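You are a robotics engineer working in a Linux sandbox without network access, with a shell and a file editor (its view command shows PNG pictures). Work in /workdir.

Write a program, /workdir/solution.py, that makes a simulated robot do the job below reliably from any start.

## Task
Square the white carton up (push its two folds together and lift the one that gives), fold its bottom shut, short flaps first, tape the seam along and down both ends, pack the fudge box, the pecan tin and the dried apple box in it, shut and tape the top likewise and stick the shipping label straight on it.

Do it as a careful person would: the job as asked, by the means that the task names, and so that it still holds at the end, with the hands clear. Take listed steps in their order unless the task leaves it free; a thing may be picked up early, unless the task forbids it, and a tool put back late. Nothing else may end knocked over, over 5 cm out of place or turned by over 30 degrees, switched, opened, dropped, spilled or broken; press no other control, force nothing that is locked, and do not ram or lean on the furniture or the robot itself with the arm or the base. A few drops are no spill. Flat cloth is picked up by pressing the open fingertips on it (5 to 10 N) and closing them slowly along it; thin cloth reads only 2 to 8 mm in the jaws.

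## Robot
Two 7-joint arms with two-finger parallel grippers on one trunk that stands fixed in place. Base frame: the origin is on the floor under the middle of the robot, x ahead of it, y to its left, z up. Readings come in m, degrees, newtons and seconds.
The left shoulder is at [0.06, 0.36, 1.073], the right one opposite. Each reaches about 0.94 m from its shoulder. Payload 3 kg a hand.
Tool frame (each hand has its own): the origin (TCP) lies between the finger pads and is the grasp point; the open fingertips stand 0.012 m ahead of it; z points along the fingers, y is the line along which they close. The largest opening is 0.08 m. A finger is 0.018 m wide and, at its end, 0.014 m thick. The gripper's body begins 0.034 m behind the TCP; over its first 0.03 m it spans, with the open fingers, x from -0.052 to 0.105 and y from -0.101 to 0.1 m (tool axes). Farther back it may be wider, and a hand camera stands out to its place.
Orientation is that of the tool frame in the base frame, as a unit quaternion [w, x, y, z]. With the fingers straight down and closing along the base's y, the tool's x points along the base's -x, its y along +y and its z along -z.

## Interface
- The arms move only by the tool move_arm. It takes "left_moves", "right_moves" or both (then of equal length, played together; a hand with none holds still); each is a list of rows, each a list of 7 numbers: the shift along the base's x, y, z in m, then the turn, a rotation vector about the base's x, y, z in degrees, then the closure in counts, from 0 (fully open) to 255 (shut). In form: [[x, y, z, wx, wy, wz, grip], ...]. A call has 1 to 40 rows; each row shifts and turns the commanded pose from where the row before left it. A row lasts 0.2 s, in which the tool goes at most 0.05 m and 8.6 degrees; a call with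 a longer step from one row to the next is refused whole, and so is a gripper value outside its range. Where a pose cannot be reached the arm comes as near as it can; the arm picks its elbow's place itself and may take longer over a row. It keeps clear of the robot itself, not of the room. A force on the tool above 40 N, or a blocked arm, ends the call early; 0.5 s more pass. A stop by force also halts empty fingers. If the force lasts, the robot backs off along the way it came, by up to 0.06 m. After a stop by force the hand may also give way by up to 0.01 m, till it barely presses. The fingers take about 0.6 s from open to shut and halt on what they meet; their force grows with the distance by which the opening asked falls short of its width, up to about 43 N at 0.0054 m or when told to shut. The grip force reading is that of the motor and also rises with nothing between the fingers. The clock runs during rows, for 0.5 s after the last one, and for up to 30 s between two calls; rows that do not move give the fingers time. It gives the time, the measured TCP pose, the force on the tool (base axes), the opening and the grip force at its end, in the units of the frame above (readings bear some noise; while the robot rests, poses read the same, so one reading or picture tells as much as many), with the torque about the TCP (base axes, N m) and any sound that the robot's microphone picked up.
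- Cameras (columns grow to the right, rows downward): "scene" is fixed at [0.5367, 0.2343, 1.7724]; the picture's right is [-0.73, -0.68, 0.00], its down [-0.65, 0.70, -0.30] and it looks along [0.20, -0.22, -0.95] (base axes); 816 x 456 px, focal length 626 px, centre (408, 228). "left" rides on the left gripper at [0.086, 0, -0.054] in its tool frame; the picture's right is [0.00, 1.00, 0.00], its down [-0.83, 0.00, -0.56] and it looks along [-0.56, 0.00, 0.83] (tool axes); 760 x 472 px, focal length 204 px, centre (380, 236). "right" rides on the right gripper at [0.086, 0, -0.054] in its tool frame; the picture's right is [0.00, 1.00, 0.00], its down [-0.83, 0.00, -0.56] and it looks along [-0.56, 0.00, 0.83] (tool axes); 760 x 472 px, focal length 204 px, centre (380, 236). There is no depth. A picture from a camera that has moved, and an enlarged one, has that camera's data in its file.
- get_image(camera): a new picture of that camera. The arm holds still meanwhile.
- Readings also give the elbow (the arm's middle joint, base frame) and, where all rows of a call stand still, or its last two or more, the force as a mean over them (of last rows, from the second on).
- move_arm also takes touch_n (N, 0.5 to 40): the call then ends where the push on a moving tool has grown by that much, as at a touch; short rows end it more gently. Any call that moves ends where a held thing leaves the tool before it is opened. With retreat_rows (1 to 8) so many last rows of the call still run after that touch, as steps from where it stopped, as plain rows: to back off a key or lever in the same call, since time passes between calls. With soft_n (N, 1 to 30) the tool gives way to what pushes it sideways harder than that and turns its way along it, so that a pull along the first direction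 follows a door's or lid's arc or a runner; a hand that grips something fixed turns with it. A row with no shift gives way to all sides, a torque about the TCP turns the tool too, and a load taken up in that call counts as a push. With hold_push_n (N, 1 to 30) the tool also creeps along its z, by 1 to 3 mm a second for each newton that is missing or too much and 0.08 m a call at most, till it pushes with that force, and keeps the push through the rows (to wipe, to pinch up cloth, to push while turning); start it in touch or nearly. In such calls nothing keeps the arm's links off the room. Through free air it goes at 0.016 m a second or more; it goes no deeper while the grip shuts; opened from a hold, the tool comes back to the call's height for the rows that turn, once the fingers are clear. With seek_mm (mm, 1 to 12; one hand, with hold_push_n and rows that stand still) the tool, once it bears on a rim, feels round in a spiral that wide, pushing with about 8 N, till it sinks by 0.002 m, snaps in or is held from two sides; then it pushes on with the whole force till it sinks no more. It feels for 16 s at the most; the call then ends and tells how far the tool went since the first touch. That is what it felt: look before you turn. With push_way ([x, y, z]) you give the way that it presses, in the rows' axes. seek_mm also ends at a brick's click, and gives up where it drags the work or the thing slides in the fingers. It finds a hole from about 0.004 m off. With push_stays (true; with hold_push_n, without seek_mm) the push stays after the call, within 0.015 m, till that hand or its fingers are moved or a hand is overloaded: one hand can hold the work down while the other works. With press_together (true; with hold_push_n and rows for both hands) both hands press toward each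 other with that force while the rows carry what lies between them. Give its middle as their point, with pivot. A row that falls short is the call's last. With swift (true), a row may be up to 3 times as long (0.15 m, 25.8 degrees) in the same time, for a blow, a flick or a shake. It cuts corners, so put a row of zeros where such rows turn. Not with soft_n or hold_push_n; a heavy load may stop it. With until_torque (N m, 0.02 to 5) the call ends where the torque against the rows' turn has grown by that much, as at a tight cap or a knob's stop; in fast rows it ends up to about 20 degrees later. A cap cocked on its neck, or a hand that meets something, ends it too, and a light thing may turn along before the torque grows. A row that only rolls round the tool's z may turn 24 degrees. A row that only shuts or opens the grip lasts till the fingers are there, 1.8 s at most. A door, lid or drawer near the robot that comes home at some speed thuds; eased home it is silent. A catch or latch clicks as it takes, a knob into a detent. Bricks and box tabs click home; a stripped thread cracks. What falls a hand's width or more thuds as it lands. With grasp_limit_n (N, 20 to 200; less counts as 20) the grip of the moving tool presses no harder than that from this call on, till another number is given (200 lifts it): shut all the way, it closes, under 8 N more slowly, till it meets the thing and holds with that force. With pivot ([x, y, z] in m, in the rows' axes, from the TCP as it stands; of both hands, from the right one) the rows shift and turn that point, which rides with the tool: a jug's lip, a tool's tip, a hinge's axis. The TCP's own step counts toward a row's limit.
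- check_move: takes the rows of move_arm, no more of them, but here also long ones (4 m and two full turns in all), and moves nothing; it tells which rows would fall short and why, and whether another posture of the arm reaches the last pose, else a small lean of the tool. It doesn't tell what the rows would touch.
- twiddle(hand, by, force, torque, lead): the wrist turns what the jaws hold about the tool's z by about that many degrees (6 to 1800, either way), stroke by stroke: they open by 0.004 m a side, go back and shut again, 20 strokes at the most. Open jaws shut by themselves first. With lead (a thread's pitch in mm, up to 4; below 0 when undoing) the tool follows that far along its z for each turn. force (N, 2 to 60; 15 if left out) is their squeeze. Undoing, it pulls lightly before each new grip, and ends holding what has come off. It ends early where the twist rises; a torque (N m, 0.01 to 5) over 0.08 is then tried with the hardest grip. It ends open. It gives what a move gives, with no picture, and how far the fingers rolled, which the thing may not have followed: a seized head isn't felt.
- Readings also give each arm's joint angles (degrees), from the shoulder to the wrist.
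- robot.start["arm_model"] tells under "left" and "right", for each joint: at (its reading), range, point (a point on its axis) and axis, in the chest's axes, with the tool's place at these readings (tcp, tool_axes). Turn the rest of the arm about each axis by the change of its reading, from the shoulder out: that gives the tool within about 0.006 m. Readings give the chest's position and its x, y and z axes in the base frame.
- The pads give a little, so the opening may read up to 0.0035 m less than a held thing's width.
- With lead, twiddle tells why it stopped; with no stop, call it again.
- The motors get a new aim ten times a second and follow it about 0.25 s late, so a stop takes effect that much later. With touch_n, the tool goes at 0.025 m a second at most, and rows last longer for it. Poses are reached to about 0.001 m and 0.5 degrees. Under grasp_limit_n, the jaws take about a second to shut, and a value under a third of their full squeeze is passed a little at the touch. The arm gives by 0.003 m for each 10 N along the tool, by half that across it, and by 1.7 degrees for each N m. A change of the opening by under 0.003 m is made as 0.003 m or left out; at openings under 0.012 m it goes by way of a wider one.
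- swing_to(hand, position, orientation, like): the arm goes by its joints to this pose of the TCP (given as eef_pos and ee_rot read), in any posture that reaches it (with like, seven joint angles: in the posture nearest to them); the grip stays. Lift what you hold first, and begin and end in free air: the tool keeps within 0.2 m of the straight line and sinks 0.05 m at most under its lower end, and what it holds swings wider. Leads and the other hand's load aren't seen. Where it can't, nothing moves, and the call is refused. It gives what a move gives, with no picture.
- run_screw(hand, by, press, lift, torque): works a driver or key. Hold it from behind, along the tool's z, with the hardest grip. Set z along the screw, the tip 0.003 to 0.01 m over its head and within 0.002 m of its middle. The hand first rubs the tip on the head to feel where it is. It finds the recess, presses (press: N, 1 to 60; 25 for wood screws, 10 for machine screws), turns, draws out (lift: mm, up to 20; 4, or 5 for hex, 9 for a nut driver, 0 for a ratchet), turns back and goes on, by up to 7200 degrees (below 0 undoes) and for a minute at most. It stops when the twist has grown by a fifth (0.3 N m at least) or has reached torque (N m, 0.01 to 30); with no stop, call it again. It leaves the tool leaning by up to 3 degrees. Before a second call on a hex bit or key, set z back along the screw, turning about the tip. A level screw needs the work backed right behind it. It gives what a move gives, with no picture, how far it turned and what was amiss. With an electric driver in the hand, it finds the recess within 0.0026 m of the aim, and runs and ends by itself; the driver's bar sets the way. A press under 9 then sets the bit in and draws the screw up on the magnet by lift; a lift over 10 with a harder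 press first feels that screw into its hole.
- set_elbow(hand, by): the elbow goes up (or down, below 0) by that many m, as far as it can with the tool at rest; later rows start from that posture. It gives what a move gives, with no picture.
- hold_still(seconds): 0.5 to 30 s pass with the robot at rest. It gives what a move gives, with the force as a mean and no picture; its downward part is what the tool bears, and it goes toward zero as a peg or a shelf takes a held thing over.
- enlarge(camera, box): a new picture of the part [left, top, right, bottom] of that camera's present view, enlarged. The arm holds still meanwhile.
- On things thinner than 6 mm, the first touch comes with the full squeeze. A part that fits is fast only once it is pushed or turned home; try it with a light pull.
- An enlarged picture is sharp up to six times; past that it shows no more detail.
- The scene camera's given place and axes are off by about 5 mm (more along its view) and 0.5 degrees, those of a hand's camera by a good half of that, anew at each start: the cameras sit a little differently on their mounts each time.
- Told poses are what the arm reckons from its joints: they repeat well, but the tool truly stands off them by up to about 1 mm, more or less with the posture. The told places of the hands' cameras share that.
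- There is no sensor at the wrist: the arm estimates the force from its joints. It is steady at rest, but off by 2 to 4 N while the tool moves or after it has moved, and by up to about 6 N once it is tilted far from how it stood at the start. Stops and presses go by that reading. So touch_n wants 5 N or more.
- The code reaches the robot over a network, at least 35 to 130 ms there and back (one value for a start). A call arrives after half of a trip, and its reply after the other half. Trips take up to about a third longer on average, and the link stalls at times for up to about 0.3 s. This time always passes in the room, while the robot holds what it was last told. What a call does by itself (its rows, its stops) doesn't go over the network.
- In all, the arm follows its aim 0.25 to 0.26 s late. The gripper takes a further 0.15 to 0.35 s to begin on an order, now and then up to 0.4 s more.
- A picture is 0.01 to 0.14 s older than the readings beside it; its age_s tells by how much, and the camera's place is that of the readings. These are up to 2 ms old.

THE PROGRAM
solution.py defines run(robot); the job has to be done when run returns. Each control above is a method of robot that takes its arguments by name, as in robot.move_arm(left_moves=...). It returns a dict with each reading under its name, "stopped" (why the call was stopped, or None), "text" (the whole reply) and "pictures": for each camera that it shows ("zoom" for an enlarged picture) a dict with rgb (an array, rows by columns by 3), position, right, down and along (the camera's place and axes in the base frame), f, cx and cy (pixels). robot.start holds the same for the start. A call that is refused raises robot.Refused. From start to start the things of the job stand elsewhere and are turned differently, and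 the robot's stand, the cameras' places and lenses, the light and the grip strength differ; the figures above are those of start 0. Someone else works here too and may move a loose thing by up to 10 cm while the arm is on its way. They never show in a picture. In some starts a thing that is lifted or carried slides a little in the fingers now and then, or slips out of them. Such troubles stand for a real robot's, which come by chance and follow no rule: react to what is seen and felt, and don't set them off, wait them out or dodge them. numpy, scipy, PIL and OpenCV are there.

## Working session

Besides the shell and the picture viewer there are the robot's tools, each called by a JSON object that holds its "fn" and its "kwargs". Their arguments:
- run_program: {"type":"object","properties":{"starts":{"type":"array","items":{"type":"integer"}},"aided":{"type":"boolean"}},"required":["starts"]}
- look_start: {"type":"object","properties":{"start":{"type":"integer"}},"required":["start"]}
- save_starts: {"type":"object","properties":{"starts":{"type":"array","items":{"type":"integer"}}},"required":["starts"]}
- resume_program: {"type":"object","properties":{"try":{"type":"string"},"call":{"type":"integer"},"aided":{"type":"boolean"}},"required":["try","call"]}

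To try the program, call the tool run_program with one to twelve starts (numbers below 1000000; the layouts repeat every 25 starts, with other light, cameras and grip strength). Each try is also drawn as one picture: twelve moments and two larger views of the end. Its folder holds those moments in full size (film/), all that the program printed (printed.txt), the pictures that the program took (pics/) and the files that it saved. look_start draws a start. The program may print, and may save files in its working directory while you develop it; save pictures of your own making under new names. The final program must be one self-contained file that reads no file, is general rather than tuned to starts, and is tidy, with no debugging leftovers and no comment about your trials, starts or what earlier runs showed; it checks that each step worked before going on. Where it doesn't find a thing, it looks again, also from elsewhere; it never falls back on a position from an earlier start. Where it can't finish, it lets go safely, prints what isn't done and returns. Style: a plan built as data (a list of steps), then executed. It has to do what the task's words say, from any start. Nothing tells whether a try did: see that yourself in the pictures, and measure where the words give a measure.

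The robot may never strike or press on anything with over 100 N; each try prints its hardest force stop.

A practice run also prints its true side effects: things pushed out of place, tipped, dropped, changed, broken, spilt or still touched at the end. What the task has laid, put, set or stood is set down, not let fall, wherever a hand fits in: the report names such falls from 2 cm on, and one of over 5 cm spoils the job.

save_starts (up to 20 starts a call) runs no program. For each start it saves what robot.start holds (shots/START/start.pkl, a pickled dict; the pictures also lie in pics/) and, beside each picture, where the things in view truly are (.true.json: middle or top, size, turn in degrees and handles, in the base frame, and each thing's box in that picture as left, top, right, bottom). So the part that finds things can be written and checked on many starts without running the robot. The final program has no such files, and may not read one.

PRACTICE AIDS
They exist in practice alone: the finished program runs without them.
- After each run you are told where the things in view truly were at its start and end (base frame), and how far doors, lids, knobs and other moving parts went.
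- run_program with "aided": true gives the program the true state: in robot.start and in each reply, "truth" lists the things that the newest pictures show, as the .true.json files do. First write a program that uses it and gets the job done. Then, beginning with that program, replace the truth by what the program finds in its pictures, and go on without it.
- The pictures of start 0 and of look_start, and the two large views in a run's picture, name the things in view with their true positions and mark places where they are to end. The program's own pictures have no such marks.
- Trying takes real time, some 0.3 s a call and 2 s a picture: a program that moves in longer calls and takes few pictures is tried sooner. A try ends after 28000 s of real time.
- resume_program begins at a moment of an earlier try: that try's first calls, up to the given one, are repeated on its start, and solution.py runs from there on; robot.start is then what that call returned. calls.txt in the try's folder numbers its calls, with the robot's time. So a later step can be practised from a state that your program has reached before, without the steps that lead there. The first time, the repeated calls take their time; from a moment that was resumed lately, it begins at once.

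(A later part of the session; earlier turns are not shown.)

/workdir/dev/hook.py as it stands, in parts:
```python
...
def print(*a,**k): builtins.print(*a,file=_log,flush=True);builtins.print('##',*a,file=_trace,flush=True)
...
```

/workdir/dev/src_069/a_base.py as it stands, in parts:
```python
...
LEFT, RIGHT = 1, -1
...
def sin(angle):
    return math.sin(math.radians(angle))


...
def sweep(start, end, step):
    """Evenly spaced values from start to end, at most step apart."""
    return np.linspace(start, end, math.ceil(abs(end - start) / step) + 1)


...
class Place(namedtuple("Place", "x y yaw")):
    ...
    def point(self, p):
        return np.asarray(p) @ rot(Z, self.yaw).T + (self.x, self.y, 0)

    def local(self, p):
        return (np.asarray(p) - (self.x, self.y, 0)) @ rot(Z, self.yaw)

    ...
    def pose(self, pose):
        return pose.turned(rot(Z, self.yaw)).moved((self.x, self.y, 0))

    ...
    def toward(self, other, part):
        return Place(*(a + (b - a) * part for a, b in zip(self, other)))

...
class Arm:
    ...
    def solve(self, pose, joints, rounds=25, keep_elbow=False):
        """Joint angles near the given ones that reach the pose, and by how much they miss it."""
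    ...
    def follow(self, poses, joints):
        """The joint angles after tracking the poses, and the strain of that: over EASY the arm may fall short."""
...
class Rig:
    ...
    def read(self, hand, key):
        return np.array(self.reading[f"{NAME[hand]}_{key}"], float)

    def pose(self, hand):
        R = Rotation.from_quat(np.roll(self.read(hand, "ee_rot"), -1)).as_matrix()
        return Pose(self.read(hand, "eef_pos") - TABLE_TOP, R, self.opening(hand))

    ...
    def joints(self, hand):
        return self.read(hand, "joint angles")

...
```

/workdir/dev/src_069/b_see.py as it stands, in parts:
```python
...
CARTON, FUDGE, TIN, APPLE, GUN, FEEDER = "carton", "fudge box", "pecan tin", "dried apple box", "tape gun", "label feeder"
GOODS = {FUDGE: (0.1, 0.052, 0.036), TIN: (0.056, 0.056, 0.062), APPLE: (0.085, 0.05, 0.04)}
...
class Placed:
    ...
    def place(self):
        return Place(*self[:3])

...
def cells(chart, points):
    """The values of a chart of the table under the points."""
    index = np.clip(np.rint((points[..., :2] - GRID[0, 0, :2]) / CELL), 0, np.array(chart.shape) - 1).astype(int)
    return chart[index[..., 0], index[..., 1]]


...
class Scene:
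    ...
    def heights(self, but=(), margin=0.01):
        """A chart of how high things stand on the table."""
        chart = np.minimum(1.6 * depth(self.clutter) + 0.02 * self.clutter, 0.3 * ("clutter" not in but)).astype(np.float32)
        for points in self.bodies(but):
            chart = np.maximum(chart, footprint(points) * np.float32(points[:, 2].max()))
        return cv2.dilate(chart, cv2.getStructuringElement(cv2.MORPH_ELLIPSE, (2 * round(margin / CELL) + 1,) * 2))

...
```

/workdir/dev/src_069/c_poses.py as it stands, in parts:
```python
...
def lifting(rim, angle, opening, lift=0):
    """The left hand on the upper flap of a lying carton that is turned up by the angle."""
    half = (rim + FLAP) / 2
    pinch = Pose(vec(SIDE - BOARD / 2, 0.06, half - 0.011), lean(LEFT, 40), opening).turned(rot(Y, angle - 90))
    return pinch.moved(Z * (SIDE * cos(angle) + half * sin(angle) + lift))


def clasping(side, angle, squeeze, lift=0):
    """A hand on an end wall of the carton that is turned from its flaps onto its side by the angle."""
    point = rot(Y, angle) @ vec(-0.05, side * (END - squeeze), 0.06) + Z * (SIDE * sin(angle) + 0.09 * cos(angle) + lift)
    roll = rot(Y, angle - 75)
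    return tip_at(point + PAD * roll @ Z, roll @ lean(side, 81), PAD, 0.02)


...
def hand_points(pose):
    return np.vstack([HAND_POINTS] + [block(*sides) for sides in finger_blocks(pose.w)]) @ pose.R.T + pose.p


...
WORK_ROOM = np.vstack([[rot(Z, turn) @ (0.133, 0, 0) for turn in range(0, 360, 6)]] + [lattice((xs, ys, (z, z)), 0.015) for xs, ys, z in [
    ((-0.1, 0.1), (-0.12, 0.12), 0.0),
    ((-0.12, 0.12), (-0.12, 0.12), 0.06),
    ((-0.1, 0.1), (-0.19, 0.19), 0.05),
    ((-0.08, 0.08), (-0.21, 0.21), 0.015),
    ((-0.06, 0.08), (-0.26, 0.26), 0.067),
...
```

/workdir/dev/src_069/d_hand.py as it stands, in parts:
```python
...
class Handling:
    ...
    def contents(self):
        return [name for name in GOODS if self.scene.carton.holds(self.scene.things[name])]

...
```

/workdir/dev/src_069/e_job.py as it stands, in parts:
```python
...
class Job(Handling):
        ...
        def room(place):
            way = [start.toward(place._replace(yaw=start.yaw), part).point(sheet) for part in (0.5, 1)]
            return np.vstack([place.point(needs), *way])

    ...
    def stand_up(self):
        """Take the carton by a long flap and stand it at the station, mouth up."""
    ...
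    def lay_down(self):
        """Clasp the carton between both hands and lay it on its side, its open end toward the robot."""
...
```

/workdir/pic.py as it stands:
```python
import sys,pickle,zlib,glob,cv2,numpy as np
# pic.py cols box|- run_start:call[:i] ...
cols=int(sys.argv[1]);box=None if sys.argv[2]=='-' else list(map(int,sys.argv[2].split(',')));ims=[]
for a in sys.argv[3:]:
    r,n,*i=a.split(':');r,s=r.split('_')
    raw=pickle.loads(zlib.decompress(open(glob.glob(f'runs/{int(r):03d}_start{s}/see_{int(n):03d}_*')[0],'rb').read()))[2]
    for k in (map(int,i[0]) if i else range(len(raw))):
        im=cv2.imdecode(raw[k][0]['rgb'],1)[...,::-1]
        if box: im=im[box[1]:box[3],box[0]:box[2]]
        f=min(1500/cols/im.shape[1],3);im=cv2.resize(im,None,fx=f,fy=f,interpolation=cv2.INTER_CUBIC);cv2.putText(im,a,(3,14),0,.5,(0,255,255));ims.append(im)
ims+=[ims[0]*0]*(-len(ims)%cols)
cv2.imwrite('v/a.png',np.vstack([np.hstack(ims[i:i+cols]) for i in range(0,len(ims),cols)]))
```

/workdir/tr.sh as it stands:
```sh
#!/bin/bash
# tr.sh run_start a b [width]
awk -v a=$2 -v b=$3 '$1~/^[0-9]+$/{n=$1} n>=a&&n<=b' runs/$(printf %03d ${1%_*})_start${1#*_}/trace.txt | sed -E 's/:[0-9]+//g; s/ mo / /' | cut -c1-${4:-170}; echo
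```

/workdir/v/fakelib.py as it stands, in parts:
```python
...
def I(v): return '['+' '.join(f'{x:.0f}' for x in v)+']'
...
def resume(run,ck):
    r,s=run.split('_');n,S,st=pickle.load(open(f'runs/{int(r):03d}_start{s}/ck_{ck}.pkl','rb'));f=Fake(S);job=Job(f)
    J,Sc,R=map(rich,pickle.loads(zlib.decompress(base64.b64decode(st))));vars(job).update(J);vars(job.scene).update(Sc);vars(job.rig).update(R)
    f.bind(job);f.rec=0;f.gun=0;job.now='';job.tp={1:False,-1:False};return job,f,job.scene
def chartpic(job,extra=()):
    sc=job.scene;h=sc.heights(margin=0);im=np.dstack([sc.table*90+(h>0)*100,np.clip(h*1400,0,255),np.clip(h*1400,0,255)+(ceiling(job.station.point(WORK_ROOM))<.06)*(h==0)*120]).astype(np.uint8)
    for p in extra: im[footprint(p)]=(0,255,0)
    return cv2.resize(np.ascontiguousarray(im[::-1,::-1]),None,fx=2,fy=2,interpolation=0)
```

```bash
cd /workdir && cat > /tmp/x.py <<'E'
exec(open('v/fakelib.py').read())
ims=[]
for r,ck in (('69_146','18_462'),('69_131','20'),('69_139','20_527')):
    job,f,sc=resume(r,ck);ims.append(chartpic(job));print(r,job.station,sc.things[GUN],job.gun_home)
job,f,sc=resume('69_131','1');ims.append(chartpic(job));print(sc.carton)
cv2.imwrite('v/a.png',np.vstack([np.hstack(ims[:2]),np.hstack(ims[2:])]))
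E
python3 - < /tmp/x.py; grep -n "carton" runs/069_start131/log.txt | head -20 | cut -c1-150; ./tr.sh 69_131 5 145 130 | grep -i "drag" | cut -c1-140 | head -40
```

```text
69_146 Place(x=np.float64(0.6600000000000004), y=np.float64(0.1250000000000011), yaw=-5) Thing(x=np.float64(0.9204793951032388), y=np.float64(0.29614701274890753), yaw=np.float64(-98.75), lift=np.float64(0.0024999999999999996), roll=np.float64(0.875), pitch=np.float64(-2.625), stance=1, name='tape gun') Place(x=np.float64(0.7482354883638666), y=np.float64(0.6066416828755136), yaw=np.float64(-3.53125))
69_131 Place(x=np.float64(0.6550000000000005), y=np.float64(0.19000000000000106), yaw=5) Thing(x=np.float64(0.7811432245032716), y=np.float64(0.5929594079252175), yaw=np.float64(-82.71875), lift=0, roll=0, pitch=0, stance=0, name='tape gun') Place(x=np.float64(0.7383160489002983), y=np.float64(0.6319390005248712), yaw=np.float64(8.96875))
69_139 Place(x=np.float64(0.6300000000000003), y=np.float64(0.09500000000000086), yaw=0) Thing(x=np.float64(0.718853149073954), y=np.float64(0.28436534015082654), yaw=np.float64(-171.1875), lift=np.float64(0.0), roll=np.float64(0.0), pitch=np.float64(0.0), stance=4, name='tape gun') Place(x=np.float64(0.7687314917325403), y=np.float64(0.3886634270355354), yaw=np.float64(3.71875))
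Carton(x=np.float64(0.6725000000000012), y=np.float64(0.28375000000000083), yaw=np.float64(31.375), shear=np.float64(2.0), near=np.float64(0.0), far=np.float64(0.0), left=np.float64(0.0), right=np.float64(0.0), rim=0.176, lying=True)
2:    carton 3 [ 0.672  0.284 29.   ] [2 0 0 0 0] lying err [1 -0 2 0 0 0 0 0]  
15:    carton 73 [ 0.666  0.346 14.664] [2 0 0 0 0] lying err [1 -1 -0 1 1 1 0 0] [0.83 0.   0.01] 
16:    carton 82 [0.665 0.349 9.933] [2 0 0 0 0] lying err [-0 -0 -0 2 3 0 0 0] [0.82 0.   0.01] 
17:    carton 91 [0.684 0.329 8.093] [2 0 0 0 2] lying err [-1 -0 -0 2 3 4 1 0] [0.92 0.   0.02] 
18:    carton 100 [0.684 0.329 7.06 ] [2 0 0 0 2] lying err [0 0 -0 2 4 4 1 0] [0.93 0.   0.01] 
19:   TROUBLE 100 Trouble('the carton does not slide to where there is room')
20:Could not make room: the carton does not slide to where there is room.
21:    carton 107 [0.684 0.329 7.06 ] [2 0 0 0 -0] lying err [-1 0 -0 2 4 4 1 2] [0.92 0.   0.02] 
23:    carton 116 [0.686 0.329 5.477] [2 0 0 0 -0] lying err [-0 -0 -0 2 4 4 0 2] [0.94 0.   0.01] 
24:    carton 125 [0.687 0.329 5.736] [2 0 0 0 -0] lying err [-1 -0 -0 2 4 4 1 2] [0.93 0.   0.01] 
25:    carton 134 [0.688 0.329 5.218] [2 0 0 0 -0] lying err [-0 0 -0 2 4 4 1 3] [0.93 0.   0.01] 
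26:    carton 143 [0.67  0.346 4.812] [4 4 4 -1 3] [0.84 0.   0.01]
27:   TROUBLE 143 Trouble('the carton does not slide to where there is room')
28:Could not make room: the carton does not slide to where there is room.
29:    carton 150 [0.67  0.347 4.812] [4 4 4 -1 6] [0.84 0.   0.01]
31:2 square the carton up @151 285s
32:    carton 168 [0.679 0.281 3.336] [85 -2 1 47 -0] lying err [2 1 -0 1 1 -3 3 2] [0.84 0.01 0.02] 
34:    carton 178 [0.656 0.192 4.615] [84 -3 -1 47 -0]  err [2 1 0 1 -0 1 1 0] [0.61 0.01 0.01] 
36:    carton 186 [0.659 0.199 7.442] [87 -1 -1 60 106]  err [3 1 0 -1 -1 1 -2 -0] [0.51 0.01 0.  ] 
37:    carton 191 [0.66  0.199 7.73 ] [87 -1 -2 92 92]  err [1 -1 0 -0 -1 3 -0 -2] [0.51 0.01 0.  ] 
64 136s sw travel<drag |l p[683 443 300] w80.0 F[0 -1 -0] q[-41 30 21 95 51 86 56] 
65 139s sw travel<drag |l p[683 443 300] w80.0 F[0 -0 0] q[9 36 -43 93 76 106 48] 
66 142s travel<drag |l p[686 262 41] w70.1 F[-0 0 0] q[53 55 -48 103 55 48 98] 
67 144s drag<clear_table |l p[686 263 24] w69.4 F[-7 0 17] q[51 57 -46 102 56 47 98] 
68 147s drag<clear_table |l p[678 319 24] w69.1 F[4 0 14] q[46 54 -44 106 54 44 67] 
69 148s drag<clear_table |l p[674 320 46] w70.1 F[-0 1 -2] q[48 51 -46 108 52 45 67] 
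74 160s sw travel<drag |l p[683 444 299] w80.0 F[1 -0 -1] q[-25 28 0 94 59 91 53] 
75 163s travel<drag |l p[673 322 41] w70.1 F[-1 -0 -1] q[13 38 -9 111 11 32 101] 
76 165s drag<clear_table |l p[674 322 25] w70.1 F[-7 2 16] q[12 40 -9 110 11 30 100] 
77 166s drag<clear_table |l p[673 320 25] w69.4 F[3 -2 15] q[11 40 -7 111 9 30 93] 
78 168s drag<clear_table |l p[669 322 46] w70.1 F[-0 1 -1] q[11 37 -7 112 9 32 92] 
83 178s sw travel<drag |l p[683 443 300] w80.0 F[-1 -2 -1] q[-25 28 1 94 58 91 53] 
84 182s travel<drag |l p[670 324 42] w70.1 F[-1 0 -1] q[12 37 -8 112 10 31 96] 
85 184s drag<clear_table |l p[670 324 25] w70.4 F[-6 0 15] q[12 40 -8 111 10 30 96] 
86 186s drag<clear_table |l p[690 302 25] w69.1 F[2 1 13] q[12 42 -7 106 9 32 95] 
87 187s drag<clear_table |l p[687 303 47] w70.1 F[-1 1 -0] q[13 39 -8 108 9 34 94] 
92 196s sw travel<drag |l p[683 443 301] w80.0 F[-2 0 -0] q[-25 28 0 94 59 91 53] 
93 199s travel<drag |l p[687 304 42] w70.1 F[0 1 -0] q[14 40 -9 108 10 34 96] 
94 201s drag<clear_table |l p[688 304 25] w70.1 F[-5 3 14] q[13 42 -8 107 11 32 96] 
95 202s drag<clear_table |l p[688 303 25] w69.4 F[1 -0 12] q[13 42 -8 107 10 32 94] 
96 203s drag<clear_table |l p[686 304 46] w70.1 F[-1 -0 0] q[14 39 -8 108 10 33 94] 
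108 218s sw travel<drag |l p[683 443 300] w80.0 F[0 0 -0] q[-27 28 4 94 58 90 53] 
109 220s travel<drag |l p[687 304 42] w70.1 F[-1 1 0] q[12 39 -7 108 8 33 97] 
110 222s drag<clear_table |l p[687 304 25] w69.8 F[-8 -0 15] q[12 42 -6 107 8 32 96] 
111 224s drag<clear_table |l p[688 304 25] w70.1 F[-2 -1 15] q[11 42 -6 107 8 32 95] 
112 225s drag<clear_table |l p[686 304 45] w70.1 F[0 1 -2] q[12 39 -6 108 8 33 95] 
117 235s sw travel<drag |l p[683 443 301] w80.0 F[0 0 -1] q[-28 28 4 94 57 90 54] 
118 238s travel<drag |l p[689 303 42] w70.1 F[-0 0 -1] q[11 40 -6 107 7 34 96] 
119 240s drag<clear_table |l p[690 303 25] w69.8 F[-6 1 16] q[11 42 -6 106 8 32 95] 
120 241s drag<clear_table |l p[690 303 25] w69.8 F[-6 1 15] q[11 42 -6 106 8 32 95] 
121 242s drag<clear_table |l p[689 304 47] w70.1 F[-2 0 -1] q[12 39 -6 108 7 34 95] 
126 251s sw travel<drag |l p[683 443 300] w80.0 F[-0 0 0] q[-25 28 1 94 59 91 53] 
127 254s travel<drag |l p[689 304 41] w70.1 F[-2 1 2] q[14 40 -9 107 10 34 94] 
128 256s drag<clear_table |l p[689 303 25] w70.1 F[-9 1 17] q[14 42 -8 106 10 32 94] 
129 257s drag<clear_table |l p[690 303 25] w70.1 F[-7 -0 16] q[13 42 -8 106 10 32 94] 
130 258s drag<clear_table |l p[688 303 47] w70.1 F[-1 0 -0] q[14 39 -9 108 10 34 94] 
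135 267s sw travel<drag |l p[683 443 300] w80.0 F[-0 -0 1] q[-26 28 2 94 58 91 53] 
136 271s travel<drag |l p[690 304 41] w70.1 F[-1 1 -0] q[13 40 -8 107 9 34 95] 
137 273s drag<clear_table |l p[690 303 25] w70.1 F[-5 1 16] q[12 42 -7 106 9 32 94] 
138 274s drag<clear_table |l p[673 321 25] w69.4 F[3 -4 15] q[11 40 -7 111 10 30 92] 
```

View /workdir/v/a.png

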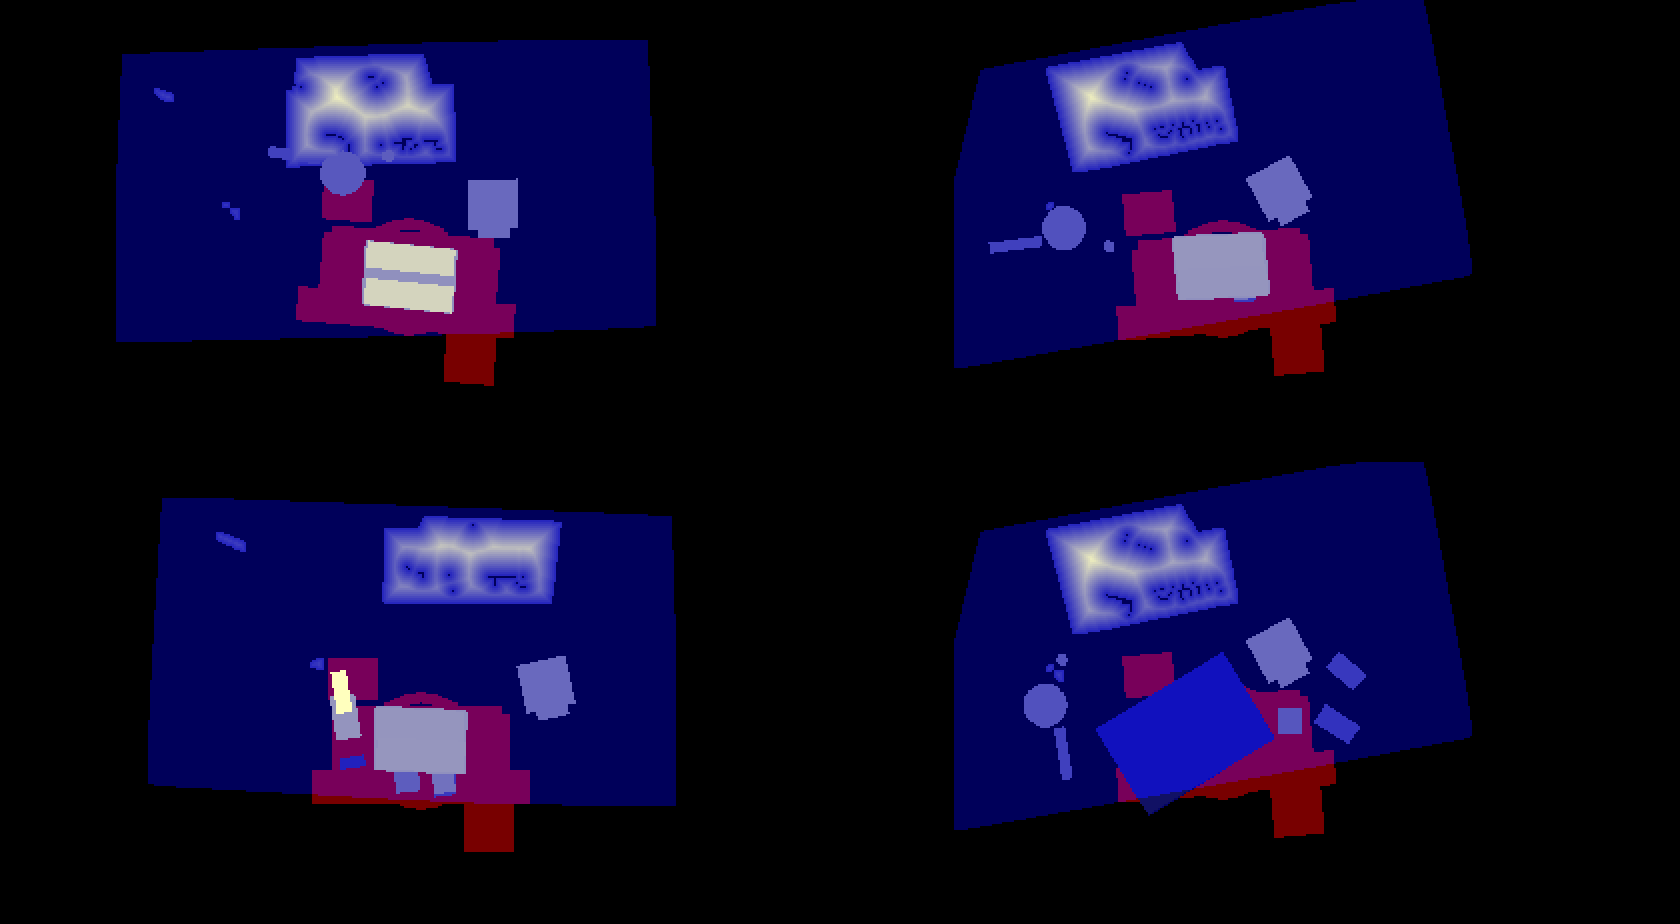

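```bash
cd /workdir && cat > /tmp/x.py <<'E'
exec(open('v/fakelib.py').read())
for d in sorted(glob.glob('runs/069_*')+glob.glob('runs/067_*')):
    r=d[6:8]+'_'+d.split('start')[1];out=[]
    for k in (4,6,7,8,9,11,13,16,18,19,20,21):
        try: job,f,sc=resume(r,str(k))
        except Exception as e: out.append('      -      ');continue
        c=sc.carton;p=job.station.local((c.x,c.y,0))*1000
        chart=sc.heights(but=[CARTON,*job.contents()]+[n for n in GOODS if k>15],margin=0)
        def hits(place): room=place.point(WORK_ROOM);return (cells(chart,room)>room[:,2]).sum()
        out.append(f'{p[0]:3.0f},{p[1]:3.0f},{c.yaw-job.station.yaw:3.0f}'+('*' if hits(c.place)>hits(job.station) else ' ')+'|')
    print(r,''.join(out))
E
python3 - < /tmp/x.py; cat dev/sub.py
```

```text
67_100  -1,  1,  1 |  6,  3,  9 |  0, -4, -1 |  3, -3,  1 |  2, -7,  2 | -3, -1,  0 | -5, -0,  1 | -9, -0,  1 |-12, -2,  3 |-11, -9,  3 | 14,-11, -2 | 14,-14, -3 |
67_101   1,  0,  1*|  3, -1,  5 |  2,-10,  4*| -2,-12,  3*| -3,-18,  5*|  1, -2,  1*|  3, -2,  0*| -2, -2, -0 | -2, -3, -1 | -2, -9, -1 |  5,-13, -2*|  5,-18, -2*|
67_102   1,  2,  1 |  2,  4,  4 |  3,  1,  5 | 13,  4,  5 | 13,  4,  5 |  2, -2,  1 |  1,  1, -1 | -1,  1, -1 |  1,  2, -0 |  1,  1,  0 | 20,  2, -1*| 20, -0, -1*|
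67_104   1, -1,  0 | -1, -3,  4 | -7,-13,  5 |-23,-18,  2 |  0, -9,  1 |  0, -2,  1 |  1, -3, -0 | -1, -3, -0 | -0, -1, -2 | -1, -8, -3 | 12,-15, -2 | 11,-23, -4 |
67_110  -1,  0,  0 |  3, -4,  6 |  1,-11,  7 | -0,-13,  2 | -2,-19,  2 |  2, -3,  0 |  2, -3, -0 | -0, -2, -0 | -0, -1,  1 | -2, -4,  0 | 33, -6, -3 | -0, -2, -1 |
67_111   0,  1,  1 |  6, -1,  4 |      -            -            -            -            -            -            -            -            -            -      
67_115   3,  2,  0 |  8,  8,  5 |  7,  4,  5 |  7,  6,  3 |  6,  1,  3 |  1, -2,  1 |  2, -2,  0 |  0, -2, -0 |  0, -3,  0 | -0,-10,  1 | 28,-12, -5 |  0, -5,  0 |
67_118  -1,  3,  0 | -1,  6,  4 | -3,  2,  5 | -5,  2,  3 | -4, -2,  5 | -0, -2,  0 | -1,  1,  0 | -4,  4,  2 | -6,  9,  4 | -4,  4,  4 |-102, -8, -2 |  0, -7, -1 |
67_119  -1,  0,  0 | -1,  0,  4 | -1, -7,  4 |-10,-12,  2 |-12,-18,  2 |  0, -1,  0 | -1, -2, -1 | -6, -3, -2 | -7, -6, -2 | -6,-11, -3 | -3,-16, -3 | -4,-23, -3 |
67_121   1,  1,  0 |  4,  3,  6*|  3, -2,  7*|  6, -2,  3*|  1, -2,  3 |  3,  0,  0 |  4,  1, -1 |  2,  1, -1 |  4,  2, -2 |  5,  2, -3 | 29,  3, -6 | -1,  2, -2 |
67_122  -1, -1,  1 |  1, -1,  6 |  1, -5,  7 | -2, -4,  3 | -3, -8,  3 |  1, -4,  1 |  2, -1,  0 | -1, -1,  0 | -1,  3,  1 |  1, -3,  1 | 19, -4, -2 | 19, -8, -2*|
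67_123   1,  4,  1 | -1,  5,  5 | -1,  1,  5 | -1, -2,  2 | -3, -9,  2 | -0, -1,  0 | -0, -2, -1 | -3, -1, -1 | -7, -3,  1 | -7, -5,  0 | 58,  3, -2*| 21, -2, -2 |
69_124   1, -1,  0 |  1, -1,  4 | -0, -8,  5 |  3, -9,  2 |  2,-17,  1 |  2, -3,  1 |  2, -3,  0 | -2, -3,  0 |  0, -2,  0 | -0, -9, -0 | 24,-13, -5*| -1, -9, -1 |
69_128  -1,  1,  0 |  2,  2,  5*|  1, -3,  6*| -7, -6,  3 | -6,-12,  4*| -2, -1,  0 | -2, -2, -1 | -6, -3, -1 | -5, -2, -1 | -5, -7, -2 |  7,-11, -3 |  7,-16, -3 |
69_130  -1,  3,  1 |  4,  7,  5 |  2,  4,  5 |  1,  4,  4 |  2,  4,  4 |  0, -3,  1 | -0, -3,  0 | -3, -2,  0 | -1, -4,  1 | -0, -8,  0 | 18,-11, -2 | 18,-16, -3 |
69_131   3,  2,  0 |  6,  6,  5*|  7,  8,  5*|  8,  7,  4*|  7,  2,  4 |  4, -2,  1 |  4, -0,  0 |  2, -1, -0 |  8,  7,  0 |  7,  4,  0 | 32,  2, -2*|  7, -2, -3 |
69_132   1, -4,  1 |  3, -5,  5 |  2,-11,  6 | -6,-15,  4 | -6,-23,  5 |  2, -4,  0 |  2, -4,  0 | -2, -4,  0 | -2, -2,  1 | -2, -5,  0 |  9, -5, -1 |  9, -7, -2 |
69_133   1, -1,  1 |  4,  0,  3 |  2, -4,  4 | -7, -8,  4 | -8,-12,  5 |  3, -3,  1 |  4, -3, -1 |  3, -3, -1 |  6, -3, -1 |  6, -7,  0 | 37, -7, -3*| -6, -3, -4 |
69_134   1,  1,  1 | -1,  0,  4 |  0, -3,  4 | -2, -7,  2 | -4,-12,  3 |  1, -1,  1 |  1, -1, -0 | -0, -1, -0 |  3, -4,  1 |  3,-12,  0 | 41,-21, -6 | -6,-12, -3 |
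69_136   2,  0,  1 |  4,  2,  4 |  3, -1,  4 | -3, -4,  3 | -3, -7,  3 |  0, -1,  0 | -0,  1, -1 | -2, -1, -1 | -0, -1, -1 | -0, -4, -0 | 18, -8, -2 | 17, -9, -2 |
69_139   0,  3,  1 |  7,  1,  8 | 10, -9,  5*| 18, -7,  2*| 17,-11,  1*|  4,  0,  1 |  4,  1, -0 |  2,  1, -0 |  6,  3, -0 |  6,  2, -0 | 29,  3, -4 |      -      
69_145  -0,  3,  0 |  3,  6,  6*|  2,  1,  6*| -0,  2,  4 | -0, -1,  5*| -4, -1,  0 | -6,  1, -0 |-12,  1, -2 |-14,  6, -1 |-14,  3, -1 | -1,  6, -2 | -2,  2, -3 |
69_146  -1,  1,  1 |  1,  2,  6*|  1, -2,  7*| -1,  3,  3 | -2,  0,  4 |  0, -2,  1 |  0, -2,  0 | -2, -4, -2 |  1, -2, -0 |      -            -            -      
69_148   1, -0,  1 |  5, -2,  4*|  5, -9,  4*|  1,-11,  4*|  2,-16,  4*| -5, -1, -2*| -6, -1, -3*| -8, -1, -4 |-10,  1, -5 |-11, -7, -6 |-15,-11, -3 |-15,-17, -2*|
import glob,re
def path(f): return glob.glob(f'src/{f}_*.py')[0] if len(f)==1 else f
def sub(f,a,b):
    f=path(f);s=open(f).read();assert s.count(a)==1,(f,a,s.count(a));open(f,'w').write(s.replace(a,b))
def redef(f,name,new,indent='    '):
    f=path(f)
    s=open(f).read();m=re.search(r'^'+indent+'def '+name+r'\(.*?\n(?=\n*(?:'+indent+r'\S|\S|\Z))',s,re.S|re.M);assert m,name
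    new=new.strip('\n');open(f,'w').write(s[:m.start()]+new+'\n'+s[m.end():] if new else s[:m.start()]+s[m.end():].lstrip('\n'))
```

```bash
cd /workdir && cat > /tmp/x.py <<'E'
exec(open('v/fakelib.py').read())
job,f,sc=resume('69_148','9');print(job.station,sc.carton.place)
for n,t in sc.things.items(): print(n,job.station.local((t.x,t.y,0)),sc.carton.place.local((t.x,t.y,0)),t.yaw)
p=hand_points(clasping(RIGHT,0,-0.012));print(p[p[:,2]<.075])
ims=[chartpic(job)]
job.now='lay_down';job.lay_down();print(f.notes)
for r in ('69_145','69_139','69_128','67_101'):
    job,f,sc=resume(r,'9');room=sc.carton.place.point(WORK_ROOM);chart=sc.heights(but=[CARTON],margin=0);k=cells(chart,room)>room[:,2];print(r,WORK_ROOM[k][[0,-1]],cells(chart,room)[k].max())
E
python3 - < /tmp/x.py; python3 pic.py 2 - 69_148:234:01
```

```text
Place(x=np.float64(0.6950000000000005), y=np.float64(0.09000000000000097), yaw=5) Place(x=np.float64(0.6980000000000005), y=np.float64(0.07437500000000097), yaw=np.float64(9.3125))
tape gun [0.272 0.294 0.   ] [0.293 0.289 0.   ] -38.6875
fudge box [-0.197 -0.401  0.   ] [-0.227 -0.369  0.   ] 59.6875
pecan tin [-0.169 -0.267  0.   ] [-0.189 -0.238  0.   ] 0.0
dried apple box [-0.076 -0.501  0.   ] [-0.114 -0.478  0.   ] 18.625
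label feeder [-0.029 -0.34   0.   ] [-0.055 -0.321  0.   ] -13.625
[[-0.074 -0.25   0.05 ]
 [-0.071 -0.232  0.049]
 [-0.069 -0.214  0.048]
 [-0.066 -0.196  0.048]
 [-0.063 -0.178  0.047]
 [-0.069 -0.25   0.068]
 [-0.067 -0.232  0.067]
 [-0.064 -0.214  0.066]
 [-0.061 -0.196  0.066]
 [-0.058 -0.178  0.065]
 [-0.088 -0.248  0.054]
 [-0.085 -0.23   0.053]
 [-0.083 -0.212  0.052]
 [-0.08  -0.194  0.051]
 [-0.077 -0.176  0.051]
 [-0.083 -0.248  0.072]
 [-0.081 -0.23   0.071]
 [-0.078 -0.212  0.07 ]
 [-0.075 -0.194  0.069]
 [-0.072 -0.176  0.069]
 [-0.102 -0.246  0.057]
 [-0.099 -0.228  0.057]
 [-0.097 -0.21   0.056]
 [-0.094 -0.192  0.055]
 [-0.091 -0.174  0.054]
 [-0.095 -0.228  0.075]
 [-0.092 -0.21   0.074]
 [-0.089 -0.192  0.073]
 [-0.086 -0.174  0.072]
 [-0.116 -0.243  0.061]
 [-0.113 -0.225  0.06 ]
 [-0.111 -0.207  0.06 ]
 [-0.108 -0.189  0.059]
 [-0.105 -0.171  0.058]]
{}
69_145 [[ 0.08  -0.26   0.067]
 [ 0.08  -0.26   0.067]] 0.075
69_139 [[ 0.08  -0.26   0.067]
 [ 0.08  -0.26   0.067]] 0.075
69_128 [[ 0.08  -0.26   0.067]
 [ 0.08  -0.26   0.067]] 0.075
67_101 [[ 0.066 -0.26   0.067]
 [ 0.08  -0.26   0.067]] 0.075
```

View /workdir/v/a.png

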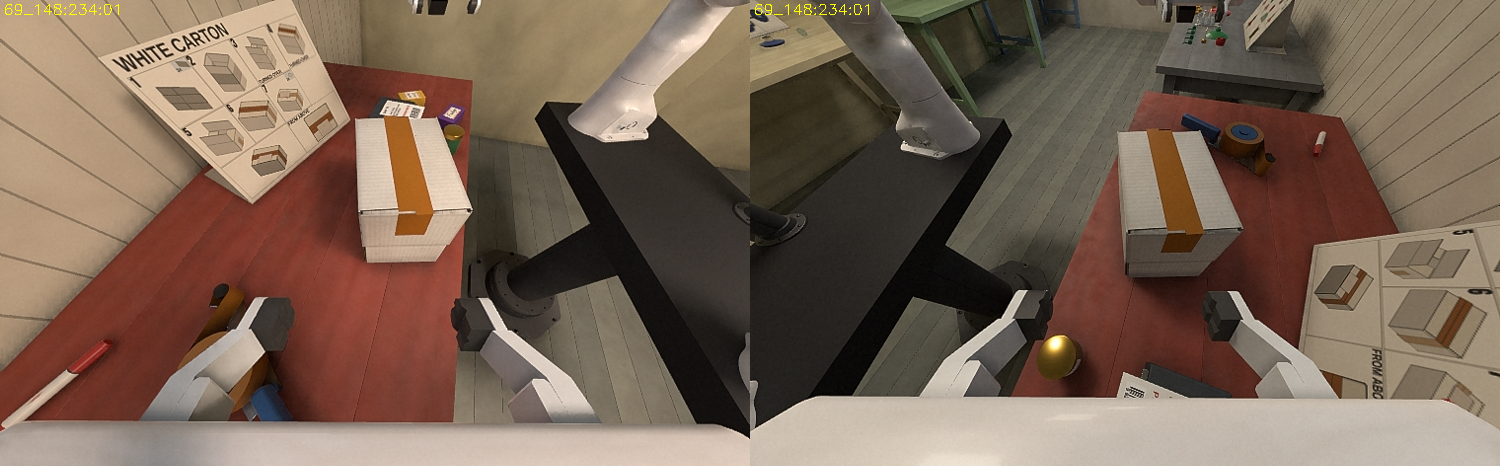

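```bash
cd /workdir && cat dev/hook.py | head -120; cat v/pre.py | head -30
```

```text
# ================================================================ development hook
import os,builtins,pickle,base64,zlib,time,traceback,inspect
np.set_printoptions(precision=3,suppress=True,linewidth=170)
_log=open('log.txt','w');_trace=open('trace.txt','w')
def print(*a,**k): builtins.print(*a,file=_log,flush=True);builtins.print('##',*a,file=_trace,flush=True)
def I(v): return '['+' '.join(f'{x:.0f}' for x in v)+']'
ROWS=[]
class Spy:
    def __init__(s,robot): s.r=robot;s.start=robot.start;s.Refused=robot.Refused;s.T={};s.n=CFG.get('call',0);s.clock=0;s.last=robot.start
    def __getattr__(s,name):
        def call(**k):
            try: r=getattr(s.r,name)(**k)
            except s.Refused as e: print('   refused',s.n,name,k.get('hand'),I(k.get('like',[])),str(e)[:160]);raise
            s.n+=1
            if name in('move_arm','swing_to','hold_still','set_elbow'):
                ROWS.append((name,k,{q:v for q,v in s.last.items() if q[:4] in('left','righ')},{q:v for q,v in r.items() if q[:4] in('left','righ','cloc')}));s.T={};s.last=r;s.clock=r['clock']
                who=[f'{f.function}:{f.lineno}' for f in inspect.stack(0) if hasattr(Job,f.function)][:2]
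                t=f"{s.n} {r['clock']:.0f}s {name[:2]} {'<'.join(who)}"
                for h in('left','right'):
                    if h+'_moves' in k or k.get('hand')==h or np.linalg.norm(r[h+'_force'])>7:
                        t+=f" |{h[0]} p{I((np.array(r[h+'_eef_pos'])-TABLE_TOP)*1000)} w{r[h+'_gripper_width']*1000:.1f} F{I(r[h+'_force'])} q{I(r[h+'_joint angles'])}"
                extra=r['text'].split('clock')[0].strip()
                builtins.print(t,extra[:200],file=_trace,flush=True)
                if r['stopped'] or max(np.linalg.norm(r[h+'_force'])*(h+'_moves' in k) for h in('left','right'))>CFG.get('fmax',28): print('   !',t,r['stopped'] or '')
                if 'sound' in r['text']: print('   sound',s.n,who,[l for l in r['text'].split('\n') if 'sound' in l])
            for t in r.get('truth') or []:
                if name in('get_image','enlarge'): s.T[t['name']]=t
            return r
        return call
def plain(x):
    if isinstance(x,(Place,Carton,Pose,Thing)): return ('@'+type(x).__name__,tuple(x))
    if isinstance(x,dict): return {k:plain(v) for k,v in x.items() if k not in('pictures','truth')}
    return x
def rich(x):
    if isinstance(x,tuple) and x and isinstance(x[0],str) and x[0][0]=='@': return globals()[x[0][1:]](*x[1])
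    if isinstance(x,dict): return {k:rich(v) for k,v in x.items()}
    return x
def scene_state(sc): return plain({k:v for k,v in vars(sc).items() if k!='rig'})
_init=View.__init__
def _view(s,picture,*a): _init(s,picture,*a);s.raw=(picture,*a)
View.__init__=_view
def save(sc,what,views,*args):
    spy=sc.rig.robot;raw=[({**v.raw[0],'position':v.eye+TABLE_TOP,'rgb':cv2.imencode('.png',v.raw[0]['rgb'])[1]},*v.raw[1:]) for v in views]
    cams=[getattr(v,'camera',None) for v in views]
    open(f'see_{spy.n:03d}_{what}.pk','wb').write(zlib.compress(pickle.dumps((STEP[0],scene_state(sc),raw,cams,[plain(a) for a in args],spy.T)),1))
_look=Scene.look
def look(sc,*cams):
    V=_look(sc,*cams)
    for v,c in zip(V,cams): v.camera=c
    return V
Scene.look=look
_seek=Scene.seek
def seek(sc,name,views,*a,**k):
    save(sc,name.split()[0],views,name);was=sc.things.get(name);ok=_seek(sc,name,views,*a,**k);T=sc.rig.robot.T;P=true_places(T).get(name)
    if P is None: print(f'    see {name}',ok and np.array(sc.things[name][:7]));return ok
    bad=not ok;more=''
    if ok:
        p=sc.things[name];e=np.r_[P.local(p.place.point((0,0,0)))[:2]*1000,wrap(p.yaw-P.yaw,p.period)];bad=abs(e).max()>CFG.get('tol',9)
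        if k or any(p[3:7]): more=f'{np.array(p[3:7])}'
    if was and was.place.distance(P)>.015: more+=f' MOVED {I(1000*(np.array(P[:2])-was[:2]))} {wrap(P.yaw-was.yaw,was.period):.0f}'
    if k or bad: t=T['blue tape gun' if name==GUN else name];more+=f" LOST? c{np.array(t['centre'])} size{np.array(t['size'])}"
    print(f'    see {sc.rig.robot.n} {name}',I(e) if ok else 'MISSED','BAD'*int(bad),more)
    if CFG.get('truth')==1 or(CFG.get('truth') and bad and not k): sc.things[name]=Thing.flat(name,P);ok=True
    return ok
Scene.seek=seek
def compare(sc,c,extra=''):
    spy=sc.rig.robot;t=true_carton(spy.T,c)
    if t is None: print('    carton',spy.n,np.array(c[:3]),I(c[3:8]),extra);return c
    e=np.r_[t.place.local(c.place.point((0,0,0)))[:2]*1000,np.array(c[2:8])-t[2:8]];bad=abs(e[:2]).max()>CFG.get('tol',9)-3 or abs(e[2])>CFG.get("tol",9)/3 or abs(e[3])>8 or abs(e[4:]).max()>25 or t.lying!=c.lying
    print('    carton',spy.n,np.array(t[:3]),I(t[3:8]),'lying'*t.lying,'err',I(e),extra,'BAD'*int(bad))
    return t if CFG.get('truth')==1 or(CFG.get('truth') and bad) else c
_fit=Scene.fit_carton;_flat=Scene.seek_flat_carton;QUIET=[0];STEP=[0]
def fit(sc,views,guesses,*a,**k):
    if not QUIET[0]: save(sc,'carton',views,*guesses)
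    c,m=_fit(sc,views,guesses,*a,**k)
    return (c,m) if QUIET[0] else (compare(sc,c,np.round(m,2)),m)
def flat(sc,views):
    save(sc,'flat',views);QUIET[0]=1;ok=_flat(sc,views);QUIET[0]=0
    if not ok:
        print('    flat carton MISSED')
        if not CFG.get('truth'): return ok
        sc.carton=Carton(0,0,0,2,0,0,0,0,ON_FLAPS,True)
    sc.carton=compare(sc,sc.carton);return True
Scene.fit_carton=fit;Scene.seek_flat_carton=flat
def zoom(job,half=.3):
    spy=job.rig.robot
    if not hasattr(job.rig,'sc'): job.rig.sc={k:v for k,v in spy.get_image(camera='scene')['pictures']['scene'].items() if k!='rgb'}
    pic=job.rig.sc;d=job.scene.carton.place.point((0,0,.1))+TABLE_TOP-pic['position'];z=d@pic['along']
    u,v=pic['cx']+pic['f']*(d@pic['right'])/z,pic['cy']+pic['f']*(d@pic['down'])/z;W,H=2*pic['cx'],2*pic['cy']
    w=min(pic['f']*half/z,W/2);h=w*H/W;u=np.clip(u,w,W-w);v=np.clip(v,h,H-h);spy.enlarge(camera='scene',box=[int(u-w),int(v-h),int(u+w),int(v+h)])
def traced(index,step):
    def action(job,*a):
        spy=job.rig.robot;STEP[0]=index
        if index<CFG.get('first',0) and CFG.get('state'): return
        if CFG.get('state'):
            J,S,R=map(rich,pickle.loads(zlib.decompress(base64.b64decode(CFG.pop('state')))))
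            vars(job).update(J);vars(job.scene).update(S);vars(job.rig).update(R)
            if step.action in(Job.tape_half,Job.spin,Job.lay_label): job.views=dict(zip(HANDS,job.scene.look(*HANDS)))
        if index>CFG.get('last',99)+1: return
        st=(plain({k:v for k,v in vars(job).items() if k not in('rig','scene','views','outcomes')}),scene_state(job.scene),plain({k:v for k,v in vars(job.rig).items() if k not in('robot','arms')}))
        pickle.dump((spy.n,plain(START[0]),base64.b64encode(zlib.compress(pickle.dumps(st)))),open(f'ck_{index}'+f'_{spy.n}'*os.path.exists(f'ck_{index}.pkl')+'.pkl','wb'))
        if index>CFG.get('last',99): return
        if spy.clock>CFG.get('cap',1350): raise SystemError('cap')
        print(f'{index} {step.what} @{spy.n} {spy.clock:.0f}s')
        try: return step.action(job,*a)
        except Exception as e: print('   TROUBLE',spy.n,repr(e) if isinstance(e,Trouble) else traceback.format_exc()[-700:]);raise
        finally:
            if job.scene.carton and CFG.get('zoom',1): zoom(job)
    return step._replace(action=action)
PLAN[:]=[traced(i,s) for i,s in enumerate(PLAN)]
_run=run;START=[0]
def run(robot):
    spy=Spy(robot)
    if CFG.get('start'): spy.start=pickle.loads(base64.b64decode(CFG['start']))
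    START[0]=spy.start
    try: _run(spy)
    except Exception: print(traceback.format_exc()[-900:]);builtins.print('EXC')
    pickle.dump((plain(spy.start),ROWS),open('rows.pkl','wb'))
import glob,pickle,time,zlib,os
exec(compile(''.join(open(f).read() for f in sorted(glob.glob('src/*.py'))),'sol','exec'))
exec(open('dev/truth.py').read())
from PIL import Image
np.set_printoptions(precision=3,suppress=True,linewidth=170)
def I(v): return '['+' '.join(f'{x:.0f}' for x in v)+']'
L=pickle.load(open('dev/layouts.pkl','rb'))
class R_:
    def __init__(s,S): s.start=S
rig=Rig(R_(L[0][4]))
def rich(x):
    if isinstance(x,tuple) and x and isinstance(x[0],str) and x[0][0]=='@': return globals()[x[0][1:]](*x[1])
    if isinstance(x,dict): return {k:rich(v) for k,v in x.items()}
    return x
CAL={}
def cal(d):
    if d not in CAL:
        CAL[d]={}
        if 54<=int(d[5:8])<=55 and not os.environ.get('NOCAL'):
            V=load(d+'/see_003_flat.pk')[2];S,rows=pickle.load(open(d+'/rows.pkl','rb'));r=Rig(R_(S));r.reading=rows[0][3]
            CAL[d]={v.camera:v.axes@r.pose(v.camera).R@v.mount_error(r.pose(v.camera)) for v in V}
    return CAL[d]
def load(f):
    step,S,raw,cams,args,T=pickle.loads(zlib.decompress(open(f,'rb').read()));sc=Scene(None);vars(sc).update(rich(S));V=[]
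    if 'places' in S: sc.things={k:Thing.flat(k,p) for k,p in sc.places.items()}
    for r,c in zip(raw,cams):
        v=View({**r[0],'rgb':cv2.imdecode(r[0]['rgb'],1)},r[1]);v.sort_colours(*sc.light[c]);v.camera=c;V.append(v);v.eye=v.eye+cal(os.path.dirname(f)).get(c,np.zeros(3))@v.axes
    return step,sc,V,[rich(a) for a in args],T
PAL=np.array([(255,255,255),(150,40,40),(160,60,220),(60,120,255),(0,200,0),(240,220,0),(255,130,0),(110,130,160),(40,40,40),(0,90,90)],np.uint8)
def crop(v,solids,size=400,pad=.35,cls=False,more=()):
```

```bash
cd /workdir && for d in runs/069_* ; do grep -A1 "pinch.*<stand_up" $d/trace.txt | grep -v "^--" | sed 's/.*|l //; s/ w.*q/ q/' | tr '\n' ' ' | cut -c1-200; echo; done
```

```text
p[590 212 156] q[-58 44 56 136 109 52 -89]  p[741 196 245] q[-24 36 36 94 25 53 82]  p[589 169 156] q[-16 24 26 144 150 72 -92]  p[742 197 172] q[-7 38 15 94 40 53 70]  

p[585 240 155] q[-62 42 57 142 126 56 -102]  p[716 191 246] q[-27 32 39 100 26 52 81]  p[548 165 155] q[-31 25 40 150 151 74 -99]  p[715 189 172] q[-17 36 28 101 33 47 73]  

p[656 193 156] q[-56 56 61 124 113 40 -94]  p[751 186 245] q[-20 37 34 91 25 54 82]  p[593 179 155] q[-26 27 34 143 149 71 -96]  p[750 184 170] q[-11 41 22 92 34 51 74]  

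p[562 337 156] q[-70 33 51 146 117 63 -92]  p[725 259 244] q[-36 33 42 101 24 51 81]  p[577 237 156] q[-35 24 35 148 147 73 -95]  p[727 256 172] q[-20 35 25 101 36 48 70]  

p[602 241 156] q[-46 32 43 141 130 64 -93]  p[712 241 246] q[-31 29 38 105 29 50 79]  p[548 191 156] q[-27 22 36 153 158 77 -98]  p[711 240 172] q[-19 33 25 105 38 46 70]  

p[600 190 156] q[-40 33 43 139 131 64 -93]  p[747 190 245] q[-18 36 30 91 27 56 81]  p[580 168 155] q[-17 24 28 145 152 74 -94]  p[749 190 171] q[-7 39 16 92 38 52 71]  

p[626 205 155] q[-43 38 43 130 110 59 -82]  p[747 191 243] q[-17 35 28 92 30 55 80]  p[584 172 155] q[-24 26 32 144 147 71 -94]  p[746 190 172] q[-9 39 19 92 36 52 72]  

p[632 300 155] q[-84 87 76 132 67 13 -75]  p[768 144 244] q[-16 41 34 85 23 54 86]  p[606 123 155] q[-17 29 32 138 155 69 -97]  p[766 140 172] q[-5 44 20 85 33 51 77]  

p[611 162 155] q[-34 34 41 135 132 63 -92]  p[706 155 244] q[-19 30 33 102 32 49 79]  p[572 144 155] q[-15 24 28 145 152 73 -94]  p[708 158 170] q[-7 34 20 102 40 47 70]  

p[502 468 156] q[-83 32 41 140 76 73 -72]  p[666 421 244] q[-55 29 45 105 21 64 67]  p[504 407 154] q[-52 18 21 155 114 81 -86]  p[665 421 172] q[-34 30 21 106 33 61 56]  

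p[586 243 156] q[-62 41 56 139 113 54 -92]  p[740 178 244] q[-23 38 37 91 22 57 80]  p[580 184 155] q[-51 39 54 143 137 61 -105]  p[741 178 171] q[-13 41 25 91 30 53 72]  

p[593 169 156] q[-54 46 57 136 120 51 -97]  p[765 158 244] q[-14 37 28 89 29 50 86]  p[610 118 155] q[-36 41 52 137 158 64 -113]  p[721 148 227] q[-26 57 58 74 164 -33 -82]  
```

```bash
cd /workdir && cat > /tmp/x.py <<'E'
exec(open('v/fakelib.py').read())
for r,q in (('69_148',[-36,41,52,137,158,64,-113]),('69_146',[-51,39,54,143,137,61,-105]),('69_132',[-27,22,36,153,158,77,-98]),('69_136',[-17,29,32,138,155,69,-97])):
    job,f,sc=resume(r,'10');c=sc.carton;arm=job.rig.arms[LEFT]
    path=[c.place.toward(job.station, angle / 90).pose(lifting(c.rim, angle, 0, 0.004 + 0.004 * sin(2 * angle))) for angle in sweep(0, 90, 5)]
    Q=[]
    for p in path: q,m=arm.solve(p,q);Q.append(q)
    Q=np.array(Q);print(r,I(job.rig.joints(LEFT)),I(Q[:,4]),I(Q[:,5]),arm.follow(path,Q[0])[1])
    job.now='stand_up';job.stand_up();print(f.notes)
E
python3 - < /tmp/x.py; ./tr.sh 69_148 250 262 130
```

```text
69_148 [-48 36 43 96 44 70 65] [158 161 162 162 161 159 155 150 144 139 134 132 141 162 162 162 162 162 162] [64 57 47 44 36 29 21 14 5 -4 -14 -23 -31 -31 -31 -31 -31 -31 -31] 348.8370462640961
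{'missl': [0.334, '[-25 23 43 132 162 45 -86] 0.304', 'stand_up:11'], 'swl': [178.0, '[-42 33 35 95 49 73 63]', 'go_home:6<observe:3<stand_up:14']}
69_146 [-44 44 40 81 35 84 66] [138 140 141 140 138 135 130 122 111 99 113 147 162 162 162 162 162 162 162] [60 54 47 41 34 26 19 10 -0 -25 -31 -31 -31 -31 -31 -31 -31 -31 -31] 662.7365381988868
{}
69_132 [-39 26 18 100 54 85 54] [157 159 158 157 153 149 143 135 126 115 103 90 78 67 58 51 45 40 36] [77 69 61 53 46 39 34 29 25 22 20 20 22 24 28 32 36 41 46] 1.7581897259852965
{}
69_136 [-42 40 40 87 41 75 66] [155 156 155 154 151 147 141 132 121 105 85 70 60 52 47 42 38 35 33] [68 61 53 45 38 31 25 19 13 9 8 12 17 22 28 33 39 45 51] 1.3073772425098666
{'swl': [21.0, '[-27 35 19 86 53 82 61]', 'stand_up:8']}
250 474s let_go |l p[703 171 254] w23.4 F[-1 -0 1] q[-32 53 62 81 164 -33 -82] 
251 475s let_go |l p[703 171 256] w23.4 F[-1 1 1] q[-33 52 62 81 164 -33 -82] 
252 476s let_go |r p[647 -165 300] w79.8 F[-1 -1 1] q[-23 20 29 111 62 70 56] 
253 477s let_go |r p[647 -165 300] w79.8 F[-1 -1 1] q[-23 20 29 111 62 70 56] 
254 479s travel<go_home |l p[702 174 259] w79.8 F[-1 -1 1] q[-34 53 64 82 162 -33 -86] 
255 483s sw travel<go_home |l p[723 344 300] w79.8 F[-1 -0 -1] q[-40 33 33 95 50 74 62] 
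256 484s travel<go_home |l p[724 344 300] w79.8 F[-1 -0 -1] q[-40 33 33 95 50 74 62] 
##     carton 258 [ 0.718  0.095 16.332] [93 1 -0 0 -0]  err [1 -1 0 -1 -1 0 1 0] [0.82 0.01 0.01] 
## 10 stand it on its bottom @258 484s
259 489s slide<centre |l p[671 253 153] w59.8 F[-1 -1 -1] q[-42 42 40 115 75 56 34] |r p[766 -68 158] w59.8 F[-0 -1 -1] q[-4 61 24
260 490s slide<centre |l p[679 225 83] w59.8 F[-1 -0 -0] q[-37 52 37 109 76 52 29] |r p[757 -38 88] w59.8 F[-0 -1 -1] q[-0 69 24 6
261 492s slide<centre |l p[684 215 83] w59.8 F[-6 13 1] q[-36 53 38 108 76 51 29] |r p[756 -30 89] w59.8 F[3 -13 -0] q[0 69 24 60 
262 494s slide<centre |l p[684 217 86] w59.8 F[-1 12 -1] q[-33 55 34 101 63 61 37] |r p[708 -38 92] w59.8 F[0 -12 0] q[-6 54 29 89
```

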